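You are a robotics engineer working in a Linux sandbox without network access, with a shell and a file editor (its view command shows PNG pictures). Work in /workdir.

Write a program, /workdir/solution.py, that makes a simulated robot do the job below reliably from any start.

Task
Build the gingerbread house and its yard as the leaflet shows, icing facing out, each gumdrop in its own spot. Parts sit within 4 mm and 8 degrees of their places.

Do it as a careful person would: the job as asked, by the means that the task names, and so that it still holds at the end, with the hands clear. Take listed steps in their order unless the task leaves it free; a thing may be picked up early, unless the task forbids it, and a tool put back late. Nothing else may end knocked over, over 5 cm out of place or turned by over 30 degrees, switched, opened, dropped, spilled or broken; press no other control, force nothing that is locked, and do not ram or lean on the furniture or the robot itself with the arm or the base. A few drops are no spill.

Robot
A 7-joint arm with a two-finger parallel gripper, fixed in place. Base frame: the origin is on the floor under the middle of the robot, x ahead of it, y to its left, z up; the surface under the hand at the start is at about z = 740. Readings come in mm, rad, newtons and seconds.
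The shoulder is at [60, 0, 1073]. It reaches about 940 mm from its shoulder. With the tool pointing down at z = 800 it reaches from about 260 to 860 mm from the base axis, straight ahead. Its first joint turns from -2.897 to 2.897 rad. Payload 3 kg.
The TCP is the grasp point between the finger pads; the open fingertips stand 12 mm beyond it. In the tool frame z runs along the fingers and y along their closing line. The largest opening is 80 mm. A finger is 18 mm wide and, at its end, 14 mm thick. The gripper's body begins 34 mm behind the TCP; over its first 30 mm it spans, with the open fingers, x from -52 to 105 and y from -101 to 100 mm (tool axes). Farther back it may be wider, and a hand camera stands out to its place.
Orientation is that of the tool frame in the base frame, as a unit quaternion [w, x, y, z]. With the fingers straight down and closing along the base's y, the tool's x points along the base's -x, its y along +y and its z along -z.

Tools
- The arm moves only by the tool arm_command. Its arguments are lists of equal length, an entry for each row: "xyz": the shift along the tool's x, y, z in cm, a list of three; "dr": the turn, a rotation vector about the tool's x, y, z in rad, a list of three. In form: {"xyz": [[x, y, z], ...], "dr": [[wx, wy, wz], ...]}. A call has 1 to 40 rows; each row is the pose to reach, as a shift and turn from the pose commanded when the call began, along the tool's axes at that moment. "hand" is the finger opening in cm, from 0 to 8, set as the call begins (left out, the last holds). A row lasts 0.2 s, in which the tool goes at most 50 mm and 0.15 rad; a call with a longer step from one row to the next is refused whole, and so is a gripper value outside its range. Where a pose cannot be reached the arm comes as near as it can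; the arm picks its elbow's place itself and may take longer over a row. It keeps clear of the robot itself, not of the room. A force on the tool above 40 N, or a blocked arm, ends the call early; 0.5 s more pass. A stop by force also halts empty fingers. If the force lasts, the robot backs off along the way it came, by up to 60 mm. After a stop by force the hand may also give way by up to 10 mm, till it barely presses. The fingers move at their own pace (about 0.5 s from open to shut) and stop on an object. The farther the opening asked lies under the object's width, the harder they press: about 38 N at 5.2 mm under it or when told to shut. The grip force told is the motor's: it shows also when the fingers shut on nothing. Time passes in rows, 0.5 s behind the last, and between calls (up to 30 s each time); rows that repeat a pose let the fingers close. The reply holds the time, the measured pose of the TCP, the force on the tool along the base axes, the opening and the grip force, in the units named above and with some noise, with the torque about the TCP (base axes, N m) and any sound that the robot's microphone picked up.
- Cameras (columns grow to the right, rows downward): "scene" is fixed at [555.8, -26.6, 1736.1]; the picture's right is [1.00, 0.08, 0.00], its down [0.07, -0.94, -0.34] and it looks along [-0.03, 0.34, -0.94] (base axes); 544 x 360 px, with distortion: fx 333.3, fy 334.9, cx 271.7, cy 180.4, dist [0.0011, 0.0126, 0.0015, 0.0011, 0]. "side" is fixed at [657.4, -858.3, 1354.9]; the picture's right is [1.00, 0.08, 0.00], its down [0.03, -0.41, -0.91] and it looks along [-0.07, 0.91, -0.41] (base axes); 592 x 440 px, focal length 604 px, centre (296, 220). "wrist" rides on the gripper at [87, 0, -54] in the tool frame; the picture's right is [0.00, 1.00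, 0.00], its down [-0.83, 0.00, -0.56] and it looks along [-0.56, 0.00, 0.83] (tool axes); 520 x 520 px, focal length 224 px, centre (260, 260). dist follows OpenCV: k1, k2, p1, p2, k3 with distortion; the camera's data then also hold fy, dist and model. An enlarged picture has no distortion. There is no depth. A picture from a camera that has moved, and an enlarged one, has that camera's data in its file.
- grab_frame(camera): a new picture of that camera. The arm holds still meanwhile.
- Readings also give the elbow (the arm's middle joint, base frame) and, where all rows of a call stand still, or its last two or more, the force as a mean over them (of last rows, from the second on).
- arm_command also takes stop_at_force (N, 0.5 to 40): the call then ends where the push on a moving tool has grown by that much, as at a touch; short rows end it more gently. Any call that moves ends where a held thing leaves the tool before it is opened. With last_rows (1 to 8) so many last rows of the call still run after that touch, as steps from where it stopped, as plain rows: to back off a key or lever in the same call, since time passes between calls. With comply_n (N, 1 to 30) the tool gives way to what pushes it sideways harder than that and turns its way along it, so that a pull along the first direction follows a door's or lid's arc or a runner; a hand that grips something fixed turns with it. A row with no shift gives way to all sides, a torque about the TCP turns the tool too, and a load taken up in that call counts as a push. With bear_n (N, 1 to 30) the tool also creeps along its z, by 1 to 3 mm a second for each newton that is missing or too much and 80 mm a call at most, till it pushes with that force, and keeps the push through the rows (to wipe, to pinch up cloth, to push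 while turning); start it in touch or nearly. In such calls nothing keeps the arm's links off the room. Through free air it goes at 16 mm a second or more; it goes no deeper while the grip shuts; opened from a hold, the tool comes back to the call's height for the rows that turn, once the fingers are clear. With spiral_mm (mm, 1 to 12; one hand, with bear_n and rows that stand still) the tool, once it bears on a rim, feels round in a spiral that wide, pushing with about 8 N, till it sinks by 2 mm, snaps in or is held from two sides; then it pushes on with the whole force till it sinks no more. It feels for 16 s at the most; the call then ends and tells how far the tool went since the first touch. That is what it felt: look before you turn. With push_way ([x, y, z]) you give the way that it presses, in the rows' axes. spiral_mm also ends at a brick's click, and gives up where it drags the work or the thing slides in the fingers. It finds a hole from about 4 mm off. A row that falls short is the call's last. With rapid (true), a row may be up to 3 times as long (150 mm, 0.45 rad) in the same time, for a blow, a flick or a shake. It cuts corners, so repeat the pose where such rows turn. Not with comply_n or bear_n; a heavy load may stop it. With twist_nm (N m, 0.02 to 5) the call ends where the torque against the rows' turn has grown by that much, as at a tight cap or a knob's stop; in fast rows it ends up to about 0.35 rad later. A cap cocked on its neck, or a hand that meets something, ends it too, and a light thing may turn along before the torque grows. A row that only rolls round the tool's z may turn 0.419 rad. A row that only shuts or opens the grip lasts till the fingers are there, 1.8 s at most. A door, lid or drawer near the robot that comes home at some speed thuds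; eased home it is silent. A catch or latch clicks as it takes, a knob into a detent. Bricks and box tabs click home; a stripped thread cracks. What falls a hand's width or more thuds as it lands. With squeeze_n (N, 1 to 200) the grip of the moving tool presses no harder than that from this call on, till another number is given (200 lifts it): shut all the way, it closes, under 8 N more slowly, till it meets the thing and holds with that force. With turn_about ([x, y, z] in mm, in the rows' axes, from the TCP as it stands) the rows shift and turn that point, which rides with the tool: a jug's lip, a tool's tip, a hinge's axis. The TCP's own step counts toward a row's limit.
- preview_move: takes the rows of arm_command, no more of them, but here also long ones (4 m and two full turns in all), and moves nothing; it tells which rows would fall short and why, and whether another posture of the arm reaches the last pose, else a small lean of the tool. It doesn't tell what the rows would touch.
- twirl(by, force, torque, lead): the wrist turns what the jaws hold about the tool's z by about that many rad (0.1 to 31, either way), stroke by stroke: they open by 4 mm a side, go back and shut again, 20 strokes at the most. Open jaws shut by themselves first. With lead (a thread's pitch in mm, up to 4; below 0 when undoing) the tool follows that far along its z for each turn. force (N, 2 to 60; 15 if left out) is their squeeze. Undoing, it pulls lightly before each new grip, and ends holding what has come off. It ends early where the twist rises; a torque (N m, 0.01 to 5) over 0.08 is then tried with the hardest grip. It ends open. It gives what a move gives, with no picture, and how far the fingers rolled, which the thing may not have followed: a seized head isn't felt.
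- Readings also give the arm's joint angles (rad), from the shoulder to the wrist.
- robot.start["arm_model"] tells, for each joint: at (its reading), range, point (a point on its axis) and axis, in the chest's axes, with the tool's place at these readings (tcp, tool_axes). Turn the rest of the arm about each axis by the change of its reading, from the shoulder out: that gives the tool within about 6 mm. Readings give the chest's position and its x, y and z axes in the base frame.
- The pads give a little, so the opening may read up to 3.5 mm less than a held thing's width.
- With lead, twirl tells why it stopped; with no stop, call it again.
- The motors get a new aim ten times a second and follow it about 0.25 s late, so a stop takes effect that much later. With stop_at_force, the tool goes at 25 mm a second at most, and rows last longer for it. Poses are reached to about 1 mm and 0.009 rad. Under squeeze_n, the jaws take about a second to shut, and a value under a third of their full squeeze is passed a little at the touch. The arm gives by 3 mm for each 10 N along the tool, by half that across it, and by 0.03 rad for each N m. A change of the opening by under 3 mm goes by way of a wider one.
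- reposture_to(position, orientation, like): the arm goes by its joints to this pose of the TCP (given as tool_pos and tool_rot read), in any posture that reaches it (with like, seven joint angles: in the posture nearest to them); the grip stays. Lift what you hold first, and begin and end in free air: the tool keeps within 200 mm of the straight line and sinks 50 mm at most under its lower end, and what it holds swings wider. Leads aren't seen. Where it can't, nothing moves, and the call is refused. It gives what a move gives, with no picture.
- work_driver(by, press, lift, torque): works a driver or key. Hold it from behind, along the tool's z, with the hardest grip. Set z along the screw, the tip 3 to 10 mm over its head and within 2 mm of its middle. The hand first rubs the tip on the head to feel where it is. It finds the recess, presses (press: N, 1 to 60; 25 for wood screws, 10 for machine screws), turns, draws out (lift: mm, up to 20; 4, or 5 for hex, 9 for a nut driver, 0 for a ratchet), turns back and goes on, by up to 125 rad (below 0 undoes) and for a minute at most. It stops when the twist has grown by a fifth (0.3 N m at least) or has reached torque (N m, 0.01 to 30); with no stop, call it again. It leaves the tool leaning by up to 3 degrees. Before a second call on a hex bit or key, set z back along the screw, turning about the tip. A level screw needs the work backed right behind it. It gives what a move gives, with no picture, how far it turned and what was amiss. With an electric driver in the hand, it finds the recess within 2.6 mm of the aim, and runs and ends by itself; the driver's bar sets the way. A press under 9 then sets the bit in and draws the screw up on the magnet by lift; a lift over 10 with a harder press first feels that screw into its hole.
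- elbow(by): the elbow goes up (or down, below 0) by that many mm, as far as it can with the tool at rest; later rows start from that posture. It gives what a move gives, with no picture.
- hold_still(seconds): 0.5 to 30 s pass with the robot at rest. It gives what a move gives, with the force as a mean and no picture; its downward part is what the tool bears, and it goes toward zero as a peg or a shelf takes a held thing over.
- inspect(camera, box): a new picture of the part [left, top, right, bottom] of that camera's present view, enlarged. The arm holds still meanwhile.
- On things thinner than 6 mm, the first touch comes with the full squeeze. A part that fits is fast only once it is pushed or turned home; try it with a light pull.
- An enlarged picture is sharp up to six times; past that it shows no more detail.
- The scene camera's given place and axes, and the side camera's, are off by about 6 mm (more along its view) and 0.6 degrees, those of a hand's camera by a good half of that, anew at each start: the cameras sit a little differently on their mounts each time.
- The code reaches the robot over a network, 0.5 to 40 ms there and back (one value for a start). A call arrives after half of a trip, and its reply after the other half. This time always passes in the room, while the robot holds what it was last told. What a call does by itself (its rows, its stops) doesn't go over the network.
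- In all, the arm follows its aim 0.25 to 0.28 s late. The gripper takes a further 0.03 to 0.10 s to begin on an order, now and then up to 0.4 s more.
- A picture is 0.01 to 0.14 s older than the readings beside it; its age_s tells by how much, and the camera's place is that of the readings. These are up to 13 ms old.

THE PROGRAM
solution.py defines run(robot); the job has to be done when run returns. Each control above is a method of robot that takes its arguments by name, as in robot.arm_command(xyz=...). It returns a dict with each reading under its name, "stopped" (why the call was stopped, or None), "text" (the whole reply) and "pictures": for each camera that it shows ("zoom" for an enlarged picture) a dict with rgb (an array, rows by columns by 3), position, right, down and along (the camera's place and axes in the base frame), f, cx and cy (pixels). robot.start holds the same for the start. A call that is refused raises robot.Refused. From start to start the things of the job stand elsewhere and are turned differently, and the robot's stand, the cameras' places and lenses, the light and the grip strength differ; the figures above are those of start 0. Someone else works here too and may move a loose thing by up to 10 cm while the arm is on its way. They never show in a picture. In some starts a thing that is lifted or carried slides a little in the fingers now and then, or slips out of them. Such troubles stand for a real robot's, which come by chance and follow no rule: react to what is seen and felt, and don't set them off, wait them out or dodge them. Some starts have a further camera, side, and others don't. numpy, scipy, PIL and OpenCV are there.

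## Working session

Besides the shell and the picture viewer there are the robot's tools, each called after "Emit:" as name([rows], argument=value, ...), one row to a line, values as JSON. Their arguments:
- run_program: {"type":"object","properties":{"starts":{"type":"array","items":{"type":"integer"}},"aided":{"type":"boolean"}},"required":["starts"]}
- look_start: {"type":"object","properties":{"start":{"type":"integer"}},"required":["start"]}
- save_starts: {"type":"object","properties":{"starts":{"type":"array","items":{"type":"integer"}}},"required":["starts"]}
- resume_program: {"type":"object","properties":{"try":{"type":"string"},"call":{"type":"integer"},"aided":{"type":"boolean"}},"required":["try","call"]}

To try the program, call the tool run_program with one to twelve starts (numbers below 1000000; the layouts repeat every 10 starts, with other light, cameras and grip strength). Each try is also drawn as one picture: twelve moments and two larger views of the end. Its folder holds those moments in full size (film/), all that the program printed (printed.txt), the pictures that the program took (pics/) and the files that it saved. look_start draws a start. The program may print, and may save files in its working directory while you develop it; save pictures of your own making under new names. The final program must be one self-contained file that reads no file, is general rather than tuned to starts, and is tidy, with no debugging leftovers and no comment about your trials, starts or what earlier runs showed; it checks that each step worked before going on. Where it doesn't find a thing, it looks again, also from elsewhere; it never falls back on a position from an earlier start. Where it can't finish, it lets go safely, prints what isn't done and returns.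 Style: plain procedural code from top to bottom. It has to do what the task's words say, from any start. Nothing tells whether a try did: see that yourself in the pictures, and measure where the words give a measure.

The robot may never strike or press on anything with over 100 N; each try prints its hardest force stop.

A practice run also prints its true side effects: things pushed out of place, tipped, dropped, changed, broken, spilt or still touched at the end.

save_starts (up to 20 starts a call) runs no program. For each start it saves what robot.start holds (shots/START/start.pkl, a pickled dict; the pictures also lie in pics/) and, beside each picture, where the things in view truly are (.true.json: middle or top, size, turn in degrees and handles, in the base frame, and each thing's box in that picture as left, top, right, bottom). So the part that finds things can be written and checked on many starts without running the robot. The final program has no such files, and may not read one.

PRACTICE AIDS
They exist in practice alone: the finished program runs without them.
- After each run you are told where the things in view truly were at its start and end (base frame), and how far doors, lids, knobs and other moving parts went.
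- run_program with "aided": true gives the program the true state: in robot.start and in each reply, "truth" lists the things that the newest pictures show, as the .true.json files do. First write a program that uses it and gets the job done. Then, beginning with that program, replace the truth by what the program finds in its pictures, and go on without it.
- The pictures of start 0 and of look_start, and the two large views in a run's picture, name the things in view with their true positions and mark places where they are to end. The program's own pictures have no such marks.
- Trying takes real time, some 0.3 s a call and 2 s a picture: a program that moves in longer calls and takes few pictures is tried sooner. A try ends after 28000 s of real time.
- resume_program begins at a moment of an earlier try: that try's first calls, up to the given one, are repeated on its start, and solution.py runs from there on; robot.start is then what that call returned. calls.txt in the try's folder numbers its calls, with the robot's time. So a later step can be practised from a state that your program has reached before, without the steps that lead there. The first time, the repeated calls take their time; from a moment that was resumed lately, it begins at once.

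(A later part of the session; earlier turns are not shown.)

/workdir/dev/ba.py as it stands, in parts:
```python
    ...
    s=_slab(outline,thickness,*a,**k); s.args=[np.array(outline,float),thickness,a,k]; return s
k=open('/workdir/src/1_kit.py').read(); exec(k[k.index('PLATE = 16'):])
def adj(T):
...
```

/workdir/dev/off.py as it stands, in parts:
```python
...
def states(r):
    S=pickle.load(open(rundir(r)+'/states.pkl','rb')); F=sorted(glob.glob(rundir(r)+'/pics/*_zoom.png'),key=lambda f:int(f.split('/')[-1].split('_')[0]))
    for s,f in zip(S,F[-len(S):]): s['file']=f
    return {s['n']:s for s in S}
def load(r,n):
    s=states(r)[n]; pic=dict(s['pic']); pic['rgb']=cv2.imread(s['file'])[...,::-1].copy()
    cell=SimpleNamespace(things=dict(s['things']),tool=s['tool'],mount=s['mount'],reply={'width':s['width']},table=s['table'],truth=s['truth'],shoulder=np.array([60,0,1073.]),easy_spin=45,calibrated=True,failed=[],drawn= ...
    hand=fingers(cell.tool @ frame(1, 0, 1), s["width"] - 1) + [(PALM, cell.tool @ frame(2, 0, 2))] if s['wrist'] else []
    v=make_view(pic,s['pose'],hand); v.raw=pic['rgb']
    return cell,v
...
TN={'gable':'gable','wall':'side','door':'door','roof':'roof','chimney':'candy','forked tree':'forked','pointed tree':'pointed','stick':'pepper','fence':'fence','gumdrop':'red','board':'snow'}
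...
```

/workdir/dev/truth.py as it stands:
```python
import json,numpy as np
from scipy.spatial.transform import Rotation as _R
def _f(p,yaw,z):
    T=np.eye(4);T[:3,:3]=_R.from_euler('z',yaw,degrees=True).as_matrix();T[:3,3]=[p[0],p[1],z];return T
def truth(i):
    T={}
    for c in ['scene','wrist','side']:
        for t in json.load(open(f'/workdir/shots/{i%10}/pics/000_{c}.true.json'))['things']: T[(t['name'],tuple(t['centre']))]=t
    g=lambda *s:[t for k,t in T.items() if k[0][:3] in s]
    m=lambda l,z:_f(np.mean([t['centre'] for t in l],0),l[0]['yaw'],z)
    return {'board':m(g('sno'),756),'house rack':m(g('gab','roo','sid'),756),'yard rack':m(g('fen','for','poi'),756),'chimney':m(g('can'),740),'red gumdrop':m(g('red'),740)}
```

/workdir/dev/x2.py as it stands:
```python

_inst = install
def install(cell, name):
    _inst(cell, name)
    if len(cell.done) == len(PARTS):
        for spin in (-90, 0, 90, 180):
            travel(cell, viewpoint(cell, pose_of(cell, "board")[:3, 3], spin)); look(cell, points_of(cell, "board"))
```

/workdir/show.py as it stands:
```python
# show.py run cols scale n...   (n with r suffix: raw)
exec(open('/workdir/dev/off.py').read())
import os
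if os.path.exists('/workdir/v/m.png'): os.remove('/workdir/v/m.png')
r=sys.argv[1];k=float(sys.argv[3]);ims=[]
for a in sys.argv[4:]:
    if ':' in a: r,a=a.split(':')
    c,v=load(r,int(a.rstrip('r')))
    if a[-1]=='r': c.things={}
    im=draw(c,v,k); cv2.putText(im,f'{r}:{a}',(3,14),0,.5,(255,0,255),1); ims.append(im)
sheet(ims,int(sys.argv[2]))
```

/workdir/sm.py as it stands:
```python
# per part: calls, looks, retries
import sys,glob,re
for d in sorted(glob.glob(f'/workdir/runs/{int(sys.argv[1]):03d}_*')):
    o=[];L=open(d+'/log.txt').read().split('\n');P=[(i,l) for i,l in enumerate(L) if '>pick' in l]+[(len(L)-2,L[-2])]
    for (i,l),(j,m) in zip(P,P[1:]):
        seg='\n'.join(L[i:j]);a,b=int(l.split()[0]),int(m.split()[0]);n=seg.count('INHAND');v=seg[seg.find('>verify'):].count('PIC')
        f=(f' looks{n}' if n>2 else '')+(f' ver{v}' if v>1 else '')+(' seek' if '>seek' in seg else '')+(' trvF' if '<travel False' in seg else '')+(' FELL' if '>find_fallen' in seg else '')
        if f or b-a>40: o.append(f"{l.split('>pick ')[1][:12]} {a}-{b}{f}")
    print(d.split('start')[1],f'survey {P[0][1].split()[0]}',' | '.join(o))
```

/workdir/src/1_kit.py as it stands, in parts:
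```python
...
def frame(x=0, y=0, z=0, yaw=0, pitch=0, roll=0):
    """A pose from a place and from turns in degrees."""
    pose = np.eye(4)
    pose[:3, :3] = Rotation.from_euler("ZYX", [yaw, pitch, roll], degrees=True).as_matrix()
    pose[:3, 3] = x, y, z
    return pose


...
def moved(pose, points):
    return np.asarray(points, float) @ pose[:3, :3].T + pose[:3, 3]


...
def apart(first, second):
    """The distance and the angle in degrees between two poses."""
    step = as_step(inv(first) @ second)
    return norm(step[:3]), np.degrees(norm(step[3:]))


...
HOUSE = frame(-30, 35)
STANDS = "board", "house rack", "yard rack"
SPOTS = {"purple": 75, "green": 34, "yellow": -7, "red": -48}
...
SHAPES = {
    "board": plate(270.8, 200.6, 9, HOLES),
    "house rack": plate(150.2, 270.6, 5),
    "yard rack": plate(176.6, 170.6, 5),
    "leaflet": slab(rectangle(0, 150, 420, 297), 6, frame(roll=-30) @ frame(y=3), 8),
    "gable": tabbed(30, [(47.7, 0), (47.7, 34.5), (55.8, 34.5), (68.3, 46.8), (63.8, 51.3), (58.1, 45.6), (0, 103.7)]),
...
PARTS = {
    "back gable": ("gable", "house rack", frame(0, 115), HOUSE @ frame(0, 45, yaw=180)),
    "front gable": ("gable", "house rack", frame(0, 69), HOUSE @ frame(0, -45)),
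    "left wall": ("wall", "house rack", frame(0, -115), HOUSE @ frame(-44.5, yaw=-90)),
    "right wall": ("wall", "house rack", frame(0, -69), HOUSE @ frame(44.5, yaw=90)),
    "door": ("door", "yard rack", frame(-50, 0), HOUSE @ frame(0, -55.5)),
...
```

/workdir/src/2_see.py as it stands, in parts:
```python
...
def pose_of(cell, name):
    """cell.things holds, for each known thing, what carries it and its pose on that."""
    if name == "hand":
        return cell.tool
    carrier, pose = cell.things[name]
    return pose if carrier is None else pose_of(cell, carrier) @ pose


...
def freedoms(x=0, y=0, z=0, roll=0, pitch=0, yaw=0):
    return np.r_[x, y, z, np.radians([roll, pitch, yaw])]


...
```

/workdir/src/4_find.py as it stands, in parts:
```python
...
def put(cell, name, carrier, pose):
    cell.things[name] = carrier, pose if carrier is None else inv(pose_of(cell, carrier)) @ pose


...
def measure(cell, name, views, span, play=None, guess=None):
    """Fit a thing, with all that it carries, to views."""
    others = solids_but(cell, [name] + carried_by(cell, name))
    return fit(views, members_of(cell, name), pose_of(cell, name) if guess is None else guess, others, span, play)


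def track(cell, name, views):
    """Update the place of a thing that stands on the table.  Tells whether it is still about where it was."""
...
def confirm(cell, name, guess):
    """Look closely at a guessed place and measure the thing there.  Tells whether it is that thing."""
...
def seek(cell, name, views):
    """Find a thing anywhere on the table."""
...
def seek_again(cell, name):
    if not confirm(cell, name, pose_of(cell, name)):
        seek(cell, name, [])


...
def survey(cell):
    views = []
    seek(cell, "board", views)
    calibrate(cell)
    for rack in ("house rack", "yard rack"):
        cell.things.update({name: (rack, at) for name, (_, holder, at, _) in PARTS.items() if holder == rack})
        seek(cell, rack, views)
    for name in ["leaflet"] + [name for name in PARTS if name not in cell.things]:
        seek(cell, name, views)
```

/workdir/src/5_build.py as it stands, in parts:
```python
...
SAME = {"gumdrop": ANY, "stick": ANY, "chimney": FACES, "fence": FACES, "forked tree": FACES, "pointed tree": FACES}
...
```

```bash
cd /workdir && sed -i "s/if n>2 else/if n>3 else/" sm.py && python3 sm.py 16; n=$(grep -n ">make_room" runs/016_start8/log.txt | head -1 | awk '{print $2}'); python3 lg.py 16.8 $n $((n+22)) | cut -c1-150; grep PIC runs/016_start8/log.txt | tail -5; grep PIC runs/016_start3/log.txt | tail -5|cut -c1-5; grep INHAND runs/016_start*/log.txt | awk '{if($NF>2)print}' | cut -c10-140 | sed 's/  */ /g' | head -30
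```

```text
3 survey 36 back gable 36-78 looks5 | door 160-198 ver2 | green gumdro 225-266 seek | left stick 433-459 ver2 | right stick 459-490 ver2 | right fence 513-547 ver5
8 survey 37 front gable 61-97 looks4 | door 154-188 ver3 | purple gumdr 188-225 seek | green gumdro 225-256 looks4 | right fence 497-535 ver5
188 fit board 6 [0.04 -0.18 0.01] share 0.74 
188 fit door 1 [0.3 -0.73 0.02 -0.54 -0.41 0.09] share 0.67 
188 >pick purple gumdrop
188 >cheapest _
188 <cheapest None
188 >make_room purple gumdrop
188 >cheapest _
188 <cheapest None
188 >cheapest _
189 <cheapest purple gumdrop cost 3.0 grip [0. 0. 19.5 -30. 10. 180. ] board -150.0 True
189 >cheapest _
190 <cheapest left roof cost 0.1 grip [0. 0. 76.5 180. 0. 180. ] board -90.0 True
191 . 28 [128.3 471.4 883.0] F [0.0 0.3 0.3] w 21.3 {h2.1}
192 fit house rack 3 [0.73 0.22 -0.07] share 0.72 
193 . 2 [128.7 473.0 866.3] F [0.4 0.2 -1.2] w 21.3
194 . 12 [128.7 472.7 822.3] F [-0.6 0.3 0.2] w 21.3 {s5}
194 <settle True [-0.27 0.43 0.48 0.23 0.01 0.03] n=0
195 . 3 [128.7 472.7 822.3] F [0.7 0.5 0.8] w 6.3 {h0.0} 
196 . 17 [97.3 471.5 822.4] F [3.0 -1.5 2.6] w 6.3 {s12}
197 . 3 [97.3 471.2 821.5] F [0.5 0.7 0.0] w 20.9 {h2.1} 
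198 . 4 [97.5 471.1 881.6] F [0.4 0.1 0.1] w 20.9
198 >seek_again house rack
198 >confirm house rack [98.8 447.6 756.3 2.7 0. 0. ]
199 . 17 [93.3 377.1 1029.9] F [-0.8 0.2 -0.1] w 20.9 
200 fit house rack 3 [-0.48 0.02 -1.97] share 0.85 
200 fit house rack 3 [0.48 -0.02 -1.97] share 0.85 
200 <confirm True
200 <make_room None
200 >cheapest _
201 <cheapest purple gumdrop cost 3.0 grip [0. 0. 19.5 -30. 10. 180. ] board -150.0 True
202 . 19 [330.0 348.7 818.8] F [-0.3 -0.2 0.4] w 32.3 {h3.25}
203 fit gumdrop 1 [-0.63 0.16 0. ] share 0.9 
204 . 2 [331.6 349.2 802.5] F [0.2 -0.8 -0.4] w 32.3
205 . 12 [330.7 349.4 759.7] F [0.0 -1.2 0.9] w 32.3 {s5}
205 <settle True [-0.28 -0.12 0.13 0.12 -0.13 -0.24] n=0
206 . 3 [330.7 349.4 759.7] F [0.1 -0.3 0.1] w 17.3 {h0.0} 
207 . 10 [330.7 348.9 820.7] F [0.6 -0.1 -0.8] w 17.3
207 >place purple gumdrop 
208 INHAND [-0.07 0.14 -0.04 -0.04 -0.02 0.02] best share 0.96 fits 3
209 . 6 [328.6 352.0 1030.8] F [0.4 -0.1 0.0] w 17.3
210 . reposture_to [331.0 348.9 1030.1] F [-0.1 0.7 0.0] w 17.3 {'position': [330.69999999999993 348.9 1030.2789152775495] 'orientation': [-1.57884564
 527 PIC wrist f 465.6
 529 PIC wrist f 476.6
 531 PIC wrist f 466.0
 533 PIC wrist f 438.8
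 535 PIC wrist f 473.7
 539 
 541 
 543 
 545 
 547 
start3/log.txt: 44 INHAND [ 0.29 0.09 0.22 -0.13 0.01 -0.04] best share 0.89 fits 3
start3/log.txt: 46 INHAND [-0.03 -0.08 0.01 0.37 0.01 0.21] best share 0.84 fits 3
start3/log.txt: 49 INHAND [ 0.01 -0.13 0.01 0.5 0.01 0.39] best share 0.87 fits 3
start3/log.txt: 57 INHAND [-0.03 -0.05 0.01 0.07 0. 0.02] best share 0.87 fits 3
start3/log.txt: 66 INHAND [ 0. -0.04 0. 0. 0.01 0.07] best share 0.85 fits 3
start3/log.txt: 87 INHAND [ 0.37 0.17 -0.09 -0.05 0.03 -0.18] best share 0.91 fits 3
start3/log.txt: 89 INHAND [ 0.08 -0.14 -0.01 0.09 0. 0.26] best share 0.94 fits 3
start3/log.txt: 92 INHAND [-0.09 -0. 0.02 0.07 -0.01 -0.01] best share 0.93 fits 3
start3/log.txt: 110 INHAND [-0.07 0.08 -0.27 -0.12 0.02 0.02] best share 0.88 fits 3
start3/log.txt: 112 INHAND [-0.06 0.01 0.09 -0.02 0.07 -0.05] best share 0.93 fits 3
start3/log.txt: 138 INHAND [ 0.18 0.1 -0.08 0.03 0.06 -0.06] best share 0.85 fits 3
start3/log.txt: 140 INHAND [-0.05 -0.04 -0.03 -0.14 0.06 -0.02] best share 0.88 fits 3
start3/log.txt: 168 INHAND [ 1.15 0.11 -1.12 -0.5 -1.32 -0.45] best share 0.9 fits 3
start3/log.txt: 172 INHAND [ 0.09 -0.02 0.1 -0.08 -0.01 -0.01] best share 0.9 fits 3
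start3/log.txt: 210 INHAND [-0.17 0.14 -0.25 -0.01 -0.01 -0.01] best share 0.94 fits 3
start3/log.txt: 215 INHAND [ 0.02 -0.18 -0.12 0.02 0.01 0.01] best share 0.95 fits 3
start3/log.txt: 252 INHAND [ 0.29 -0.02 -0.02 0.01 0.01 0. ] best share 0.96 fits 3
start3/log.txt: 255 INHAND [-0.16 -0.03 -0.12 0.01 -0.01 -0.01] best share 0.96 fits 3
start3/log.txt: 277 INHAND [-0.06 0.1 -0.39 -0.07 0. 0.03] best share 0.93 fits 3
start3/log.txt: 281 INHAND [ 0.35 0.1 2.34 0.04 -2.66 -0.01] best share 0.86 fits 30
start3/log.txt: 284 INHAND [-0.02 0.23 0.01 0.03 -0. 0.01] best share 0.85 fits 21
start3/log.txt: 302 INHAND [-0.12 0.08 -0.12 0.03 -0.01 0.01] best share 0.95 fits 3
start3/log.txt: 304 INHAND [-0.05 0.02 -0.29 0.08 0.05 0.01] best share 0.97 fits 3
start3/log.txt: 327 INHAND [-0.36 0.08 -0.12 -0.07 -0.01 -0.09] best share 0.83 fits 7
start3/log.txt: 331 INHAND [-0.35 -0.05 -0.16 -0.04 0.02 0.06] best share 0.86 fits 3
start3/log.txt: 334 INHAND [-0.01 0.02 -0.08 0.04 0.06 -0.01] best share 0.85 fits 3
start3/log.txt: 352 INHAND [-0.05 0.11 0.01 0.18 0.06 0.15] best share 0.95 fits 3
start3/log.txt: 354 INHAND [ 0. -0.05 0.01 -0.18 0.07 -0.13] best share 0.88 fits 3
start3/log.txt: 357 INHAND [-0.01 0.01 0. 0.04 0.05 -0.03] best share 0.9 fits 3
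start3/log.txt: 393 INHAND [-0.22 0.08 -0.28 0.51 -0. 0.11] best share 0.84 fits 7
```

```bash
cd /workdir && python3 show.py 16.8 3 1 529r 531r 16.3:547r && cat > dev/fc.py <<'E'
exec(open('/workdir/dev/off.py').read())
for r in sys.argv[1:]:
    N=sorted(states(r))[-5:-1];c=load(r,N[-1])[0];V=[load(r,n)[1] for n in N];track(c,'board',V);o=[]
    for nm in PARTS:
        p,s=measure(c,nm,V,freedoms(2, 2, roll=3), freedoms(1, 1, 0.5, 2, 1, 1));a=apart(pose_of(c,nm),p)
        w=max(measure(c,nm,V,freedoms(2, 2, roll=3), freedoms(1, 1, 0.5, 2, 1, 1),T@pose_of(c,nm))[1] for T in (frame(z=7),frame(8,8)))
        o.append(f'{nm[:8]} {s:.2f}/{w:.2f} {a[0]:.1f},{a[1]:.0f}')
    print(r,' | '.join(o))
E
python3 dev/fc.py 16.8 16.3; python3 lg.py 16.3 46 76 | cut -c1-120
```

```text
16.8 back gab 0.63/0.26 0.2,1 | front ga 0.65/0.30 0.8,1 | left wal 0.00/0.63 0.0,0 | right wa 0.61/0.72 1.7,0 | door 0.65/0.52 0.4,1 | purple g 0.92/0.50 1.2,1 | green gu 0.84/0.53 1.0,2 | yellow g 0.84/0.59 1.1,2 | red gumd 0.83/0.57 1.1,1 | left roo 0.67/0.59 1.0,0 | right ro 0.74/0.54 0.4,0 | chimney 0.78/0.31 0.3,1 | forked t 0.71/0.41 0.4,0 | pointed  0.74/0.39 0.5,1 | left sti 0.75/0.52 0.7,0 | right st 0.72/0.51 0.6,1 | left fen 0.67/0.47 1.1,1 | right fe 0.66/0.51 0.3,1
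16.3 back gab 0.65/0.34 0.5,0 | front ga 0.65/0.34 0.3,0 | left wal 0.00/0.44 0.0,0 | right wa 0.72/0.79 1.8,2 | door 0.70/0.57 0.7,2 | purple g 0.77/0.58 1.2,1 | green gu 0.84/0.55 0.9,1 | yellow g 0.85/0.59 0.8,0 | red gumd 0.86/0.64 1.5,3 | left roo 0.68/0.55 0.4,0 | right ro 0.68/0.53 0.5,0 | chimney 0.71/0.28 0.2,0 | forked t 0.67/0.39 0.4,0 | pointed  0.67/0.66 0.4,1 | left sti 0.58/0.49 0.5,0 | right st 0.65/0.46 0.5,0 | left fen 0.65/0.61 0.9,1 | right fe 0.70/0.51 0.8,1
46 INHAND [-0.03 -0.08 0.01 0.37 0.01 0.21] best share 0.84 fits 3
47 fit board 1 [0.63 0.21 0.02] share 0.91 
48 . 7 [567.0 226.0 858.3] F [0.2 0.9 -0.4] w 6.2 {s5} T[0.8 -0.6 -0.1] 1
49 INHAND [0.01 -0.13 0.01 0.5 0.01 0.39] best share 0.87 fits 3
50 fit board 1 [0.07 -0.21 -0.05] share 0.93 
51 . 3 [566.0 225.4 850.4] F [-0.4 -0.3 0.1] w 6.2 {s5} T[0.6 -0.8 -0.2] 1
54 <settle True [-0.07 0.67 0.96 0.22 -0.06 0.16] n=3
55 . 4 [568.2 226.5 844.6] F [-0.5 0.4 0.3] w 6.2 {s5} STOP 4 T[0.8 -0.6 -0.4] 0 
56 . 5 [568.0 227.0 844.2] F [-0.2 -0.4 0.8] w 6.2 {s9} STOP 5 T[0.3 -0.5 0. ] 0 
57 INHAND [-0.03 -0.05 0.01 0.07 0. 0.02] best share 0.87 fits 3
58 fit board 1 [-0.34 -0.11 -0.01] share 0.92 
59 . 3 [568.0 227.0 851.3] F [0.3 -0.3 1.0] w 6.2 T[0.4 -0.6 -0.1] 0
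60 . 2 [567.5 227.1 851.0] F [-0.3 0.5 0.0] w 6.2 {s5} T[-0.2 -0.5 0.2] 1
64 <settle True [-0.34 0.53 -0.23 0.15 -0.12 0.31] n=4
65 . 5 [567.7 227.4 845.6] F [-0.4 0.0 -0.2] w 6.2 {s5} STOP 3 T[0.4 -0.9 0.6] 1 
66 INHAND [0. -0.0401 0.07] best share 0.85 fits 3
67 fit board 1 [0.42 0.27 0.03] share 0.93 
68 . 3 [567.6 227.1 852.3] F [-0.1 1.0 -0.5] w 6.2 T[0.5 -1.2 -0.1] 1
69 . 2 [567.0 228.5 850.9] F [-0.6 -0.3 0.1] w 6.2 {s5} T[0.4 -0.6 0.3] 1
72 <settle True [-0.46 0. -0.34 -0.02 0.07 0.26] n=3
73 . 5 [567.1 226.5 843.6] F [-0.3 0.2 -0.4] w 6.2 {s5} STOP 5 T[0.6 -0.7 0.6] 0 
74 . 5 [567.1 226.5 838.8] F [-0.6 -1.0 -0.2] w 6.2 {s9} T[0.6 -0.7 0.4] 0
75 . 6 [567.1 226.4 836.2] F [-0.3 0.0 1.3] w 6.2 {s7} STOP 5 T[0.6 -0.7 0. ] 0 
76 . 3 [567.1 226.4 836.2] F [0.1 -0.2 -0.2] w 15.4 {h1.5} T[0.6 -0.7 0. ] 0 
```

View /workdir/v/m.png

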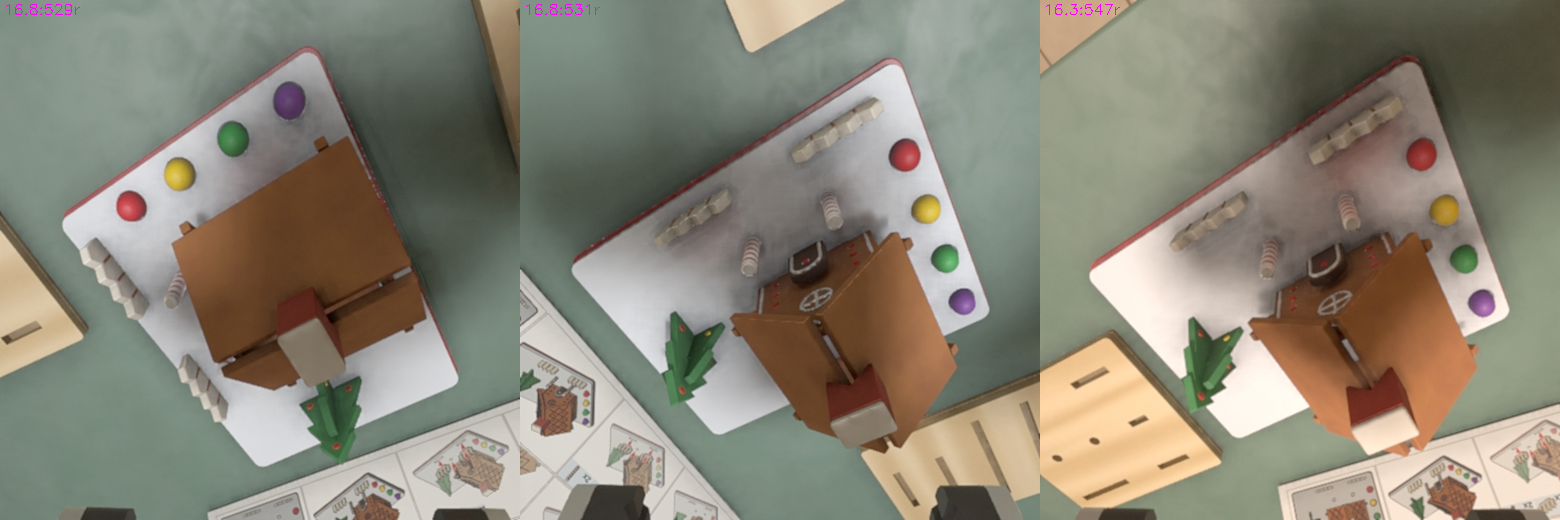

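```bash
cd /workdir && grep -n -E ">confirm (house|leaflet)|>pick .*roof" runs/016_start8/log.txt | cut -c1-80; awk '/>pick .*roof/{f=1} />pick chim/{f=0} f&&/PIC/{printf $1" "}' runs/016_start8/log.txt; echo; grep PIC runs/016_start8/log.txt | head -24 | awk '{printf $1" "}'; ls v
```

```text
41:  19   >confirm house rack [124.  448.  756.3   5.    0.    0. ]
63:  25   >confirm leaflet [324.  756.  740.3   0.    0.    0. ]
472: 198       >confirm house rack [ 98.8 447.6 756.3   2.7   0.    0. ]
726: 302 >pick left roof
784: 326 >pick right roof
306 312 314 315 317 318 326 329 334 336 337 339 340 347 
1 2 4 7 10 13 16 19 23 25 27 29 31 33 35 37 40 46 48 49 51 52 61 64 m.png
scene.png
wrist.png
```

```bash
cd /workdir && python3 show.py 16.8 3 1 23r 27r 306r 326r 329r 347r
```

```text
(no output)
```

View /workdir/v/m.png

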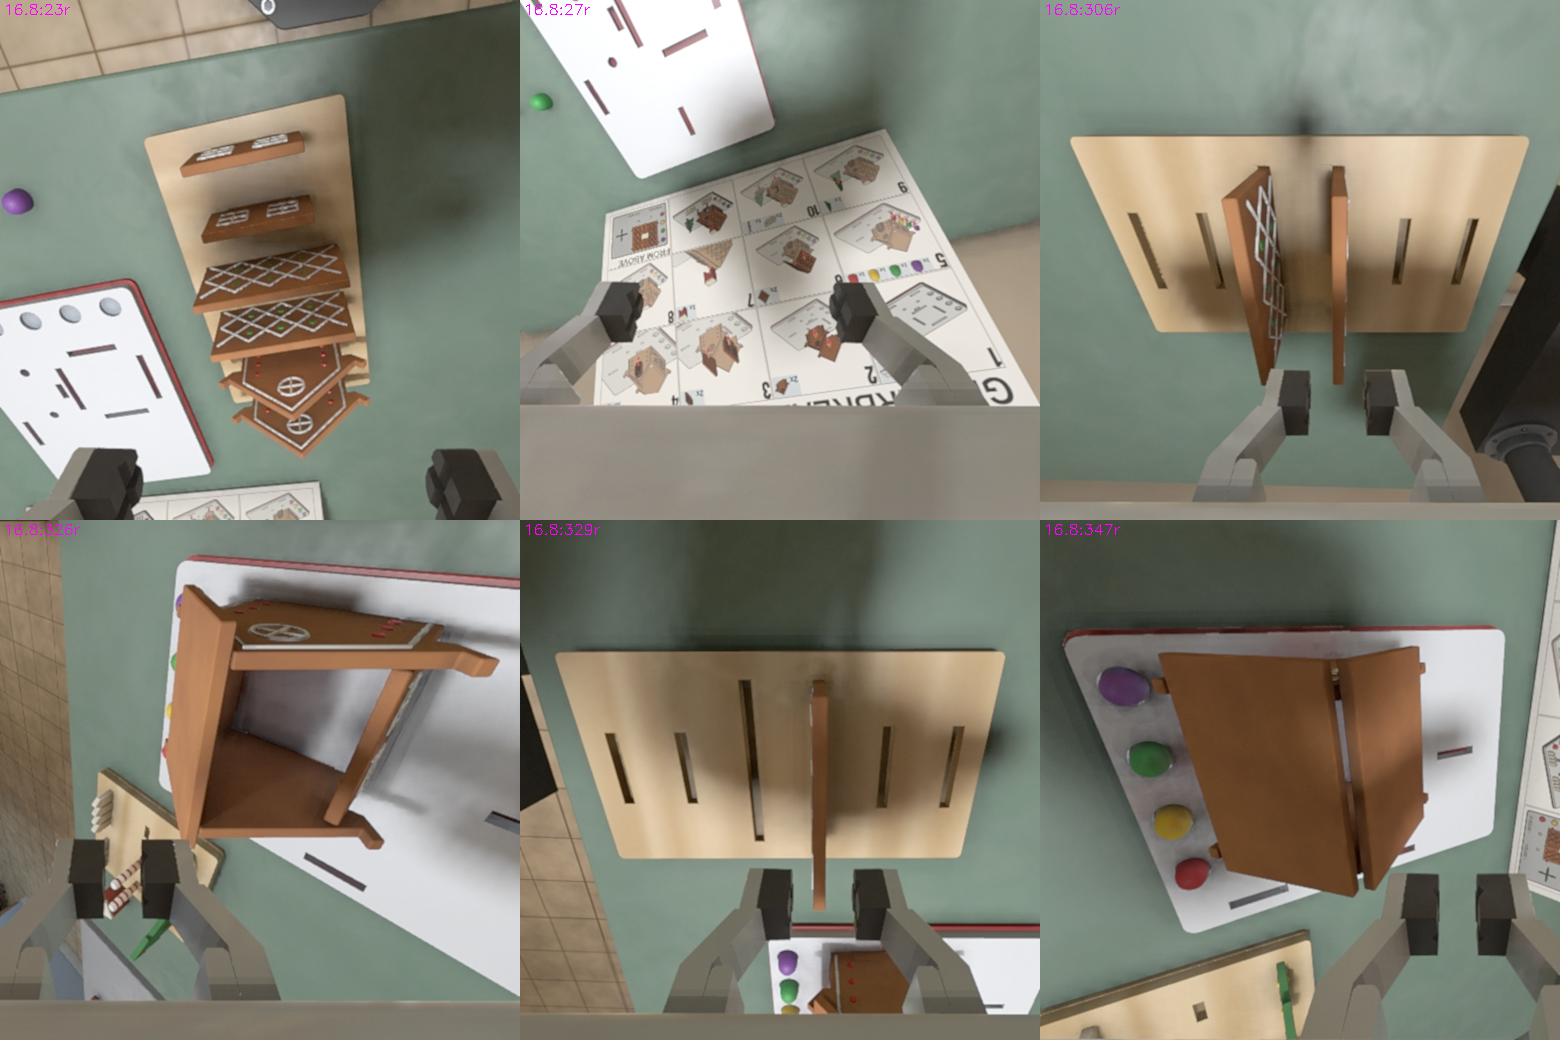

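```bash
cd /workdir && grep "fit house rack" runs/016_start8/log.txt | sed 's/  */ /g' | awk '{print $1, $(NF-3),$(NF-2)}' | tr '\n' ';'; python3 - <<'E'
def sub(f,a,b):
    s=open(f).read(); assert s.count(a)==1,(f,a,s.count(a)); open(f,'w').write(s.replace(a,b))
sub('src/4_find.py','''    if not confirm(cell, name, pose_of(cell, name)):
        seek(cell, name, [])
''','''    """Find a thing that has been moved.  A half-empty rack can look alike from both ends, so a rack is taken
    to have turned the shorter way."""
    before = pose_of(cell, name)
    if not confirm(cell, name, before):
        seek(cell, name, [])
    if name in RACKS and apart(before, pose_of(cell, name))[1] > 90:
        put(cell, name, None, pose_of(cell, name) @ frame(yaw=180))
''')
sub('src/4_find.py','for rack in ("house rack", "yard rack"):','for rack in RACKS:')
sub('src/1_kit.py','STANDS = "board", "house rack", "yard rack"','RACKS = "house rack", "yard rack"\nSTANDS = "board", *RACKS')
E
cat > ck.py <<'E'
# ck.py RUN : end state against the plan, from the truth in the last states (aided runs)
exec(open('/workdir/dev/off.py').read())
for d in sorted(glob.glob(f'/workdir/runs/{int(sys.argv[1]):03d}_*'),key=lambda d:int(d.split('start')[1])):
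    S=pickle.load(open(d+'/states.pkl','rb'));T=[t for s in S[-5:] for t in s['truth'] or []];b=[t for t in T if t['name'].startswith('snow')]
    if not b: print(d,'no truth');continue
    B=frame(*b[-1]['centre'][:2],756,yaw=b[-1]['yaw']);o=[];w=0
    for nm,(k,_,_,at) in PARTS.items():
        if k=='gumdrop' and nm!='red gumdrop': continue
        sh=SHAPES[k];mid=moved(B@at,(sh.points.min(0)+sh.points.max(0))/2);L=[t for t in T if t['name'].startswith(TN[k])]
        if not L: o.append(nm+' unseen');continue
        t=min(L,key=lambda t:norm(t['centre']-mid));e=norm(t['centre']-mid);y=(t['yaw']-np.degrees(np.arctan2((B@at)[1,0],(B@at)[0,0]))+180)%360-180
        if k in SAME: y=0 if SHAPES[k].turned else (y+90)%180-90
        if e>3 or abs(y)>5: o.append(f'{nm} {e:.0f}mm {y:.0f}deg')
        w=max(w,e)
    print(d.split('start')[1],'worst',round(w,1),o[:4])
E
python3 ck.py 16; python3 ck.py 14; ./mk.sh dev/x2.py
```

```text
23 2.6 0.;23 -177.4 0.;40 2.8 0.;64 2.5 0.;100 2.7 0.;129 2.7 0.;192 2.7 0.;200 3. 0.;200 -177. 0.;306 -177.1 0.;329 -177.1 0.;3 worst 1.4 ['left roof 1mm -180deg', 'right roof 0mm -180deg']
8 worst 1.6 ['left roof 1mm 179deg', 'right roof 0mm 179deg']
1 worst 1.6 []
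2 worst 355.8 ['forked tree 280mm 81deg', 'pointed tree 356mm -9deg', 'left stick 343mm 0deg', 'right stick 333mm 0deg']
3 worst 475.0 ['door 236mm 178deg', 'red gumdrop 256mm 0deg', 'left roof 232mm 94deg', 'right roof 294mm -86deg']
4 worst 2.7 []
5 worst 3.0 ['chimney 3mm -1deg']
6 worst 476.3 ['door 278mm 62deg', 'red gumdrop 476mm 0deg', 'left roof 263mm 174deg', 'right roof 271mm -6deg']
7 worst 1.5 []
8 worst 444.0 ['red gumdrop 189mm 0deg', 'left roof 209mm 0deg', 'right roof 226mm -180deg', 'chimney 444mm -66deg']
9 worst 459.6 ['door 246mm -169deg', 'red gumdrop 204mm 0deg', 'left roof 343mm -101deg', 'right roof 285mm 79deg']
1309 solution.py
```

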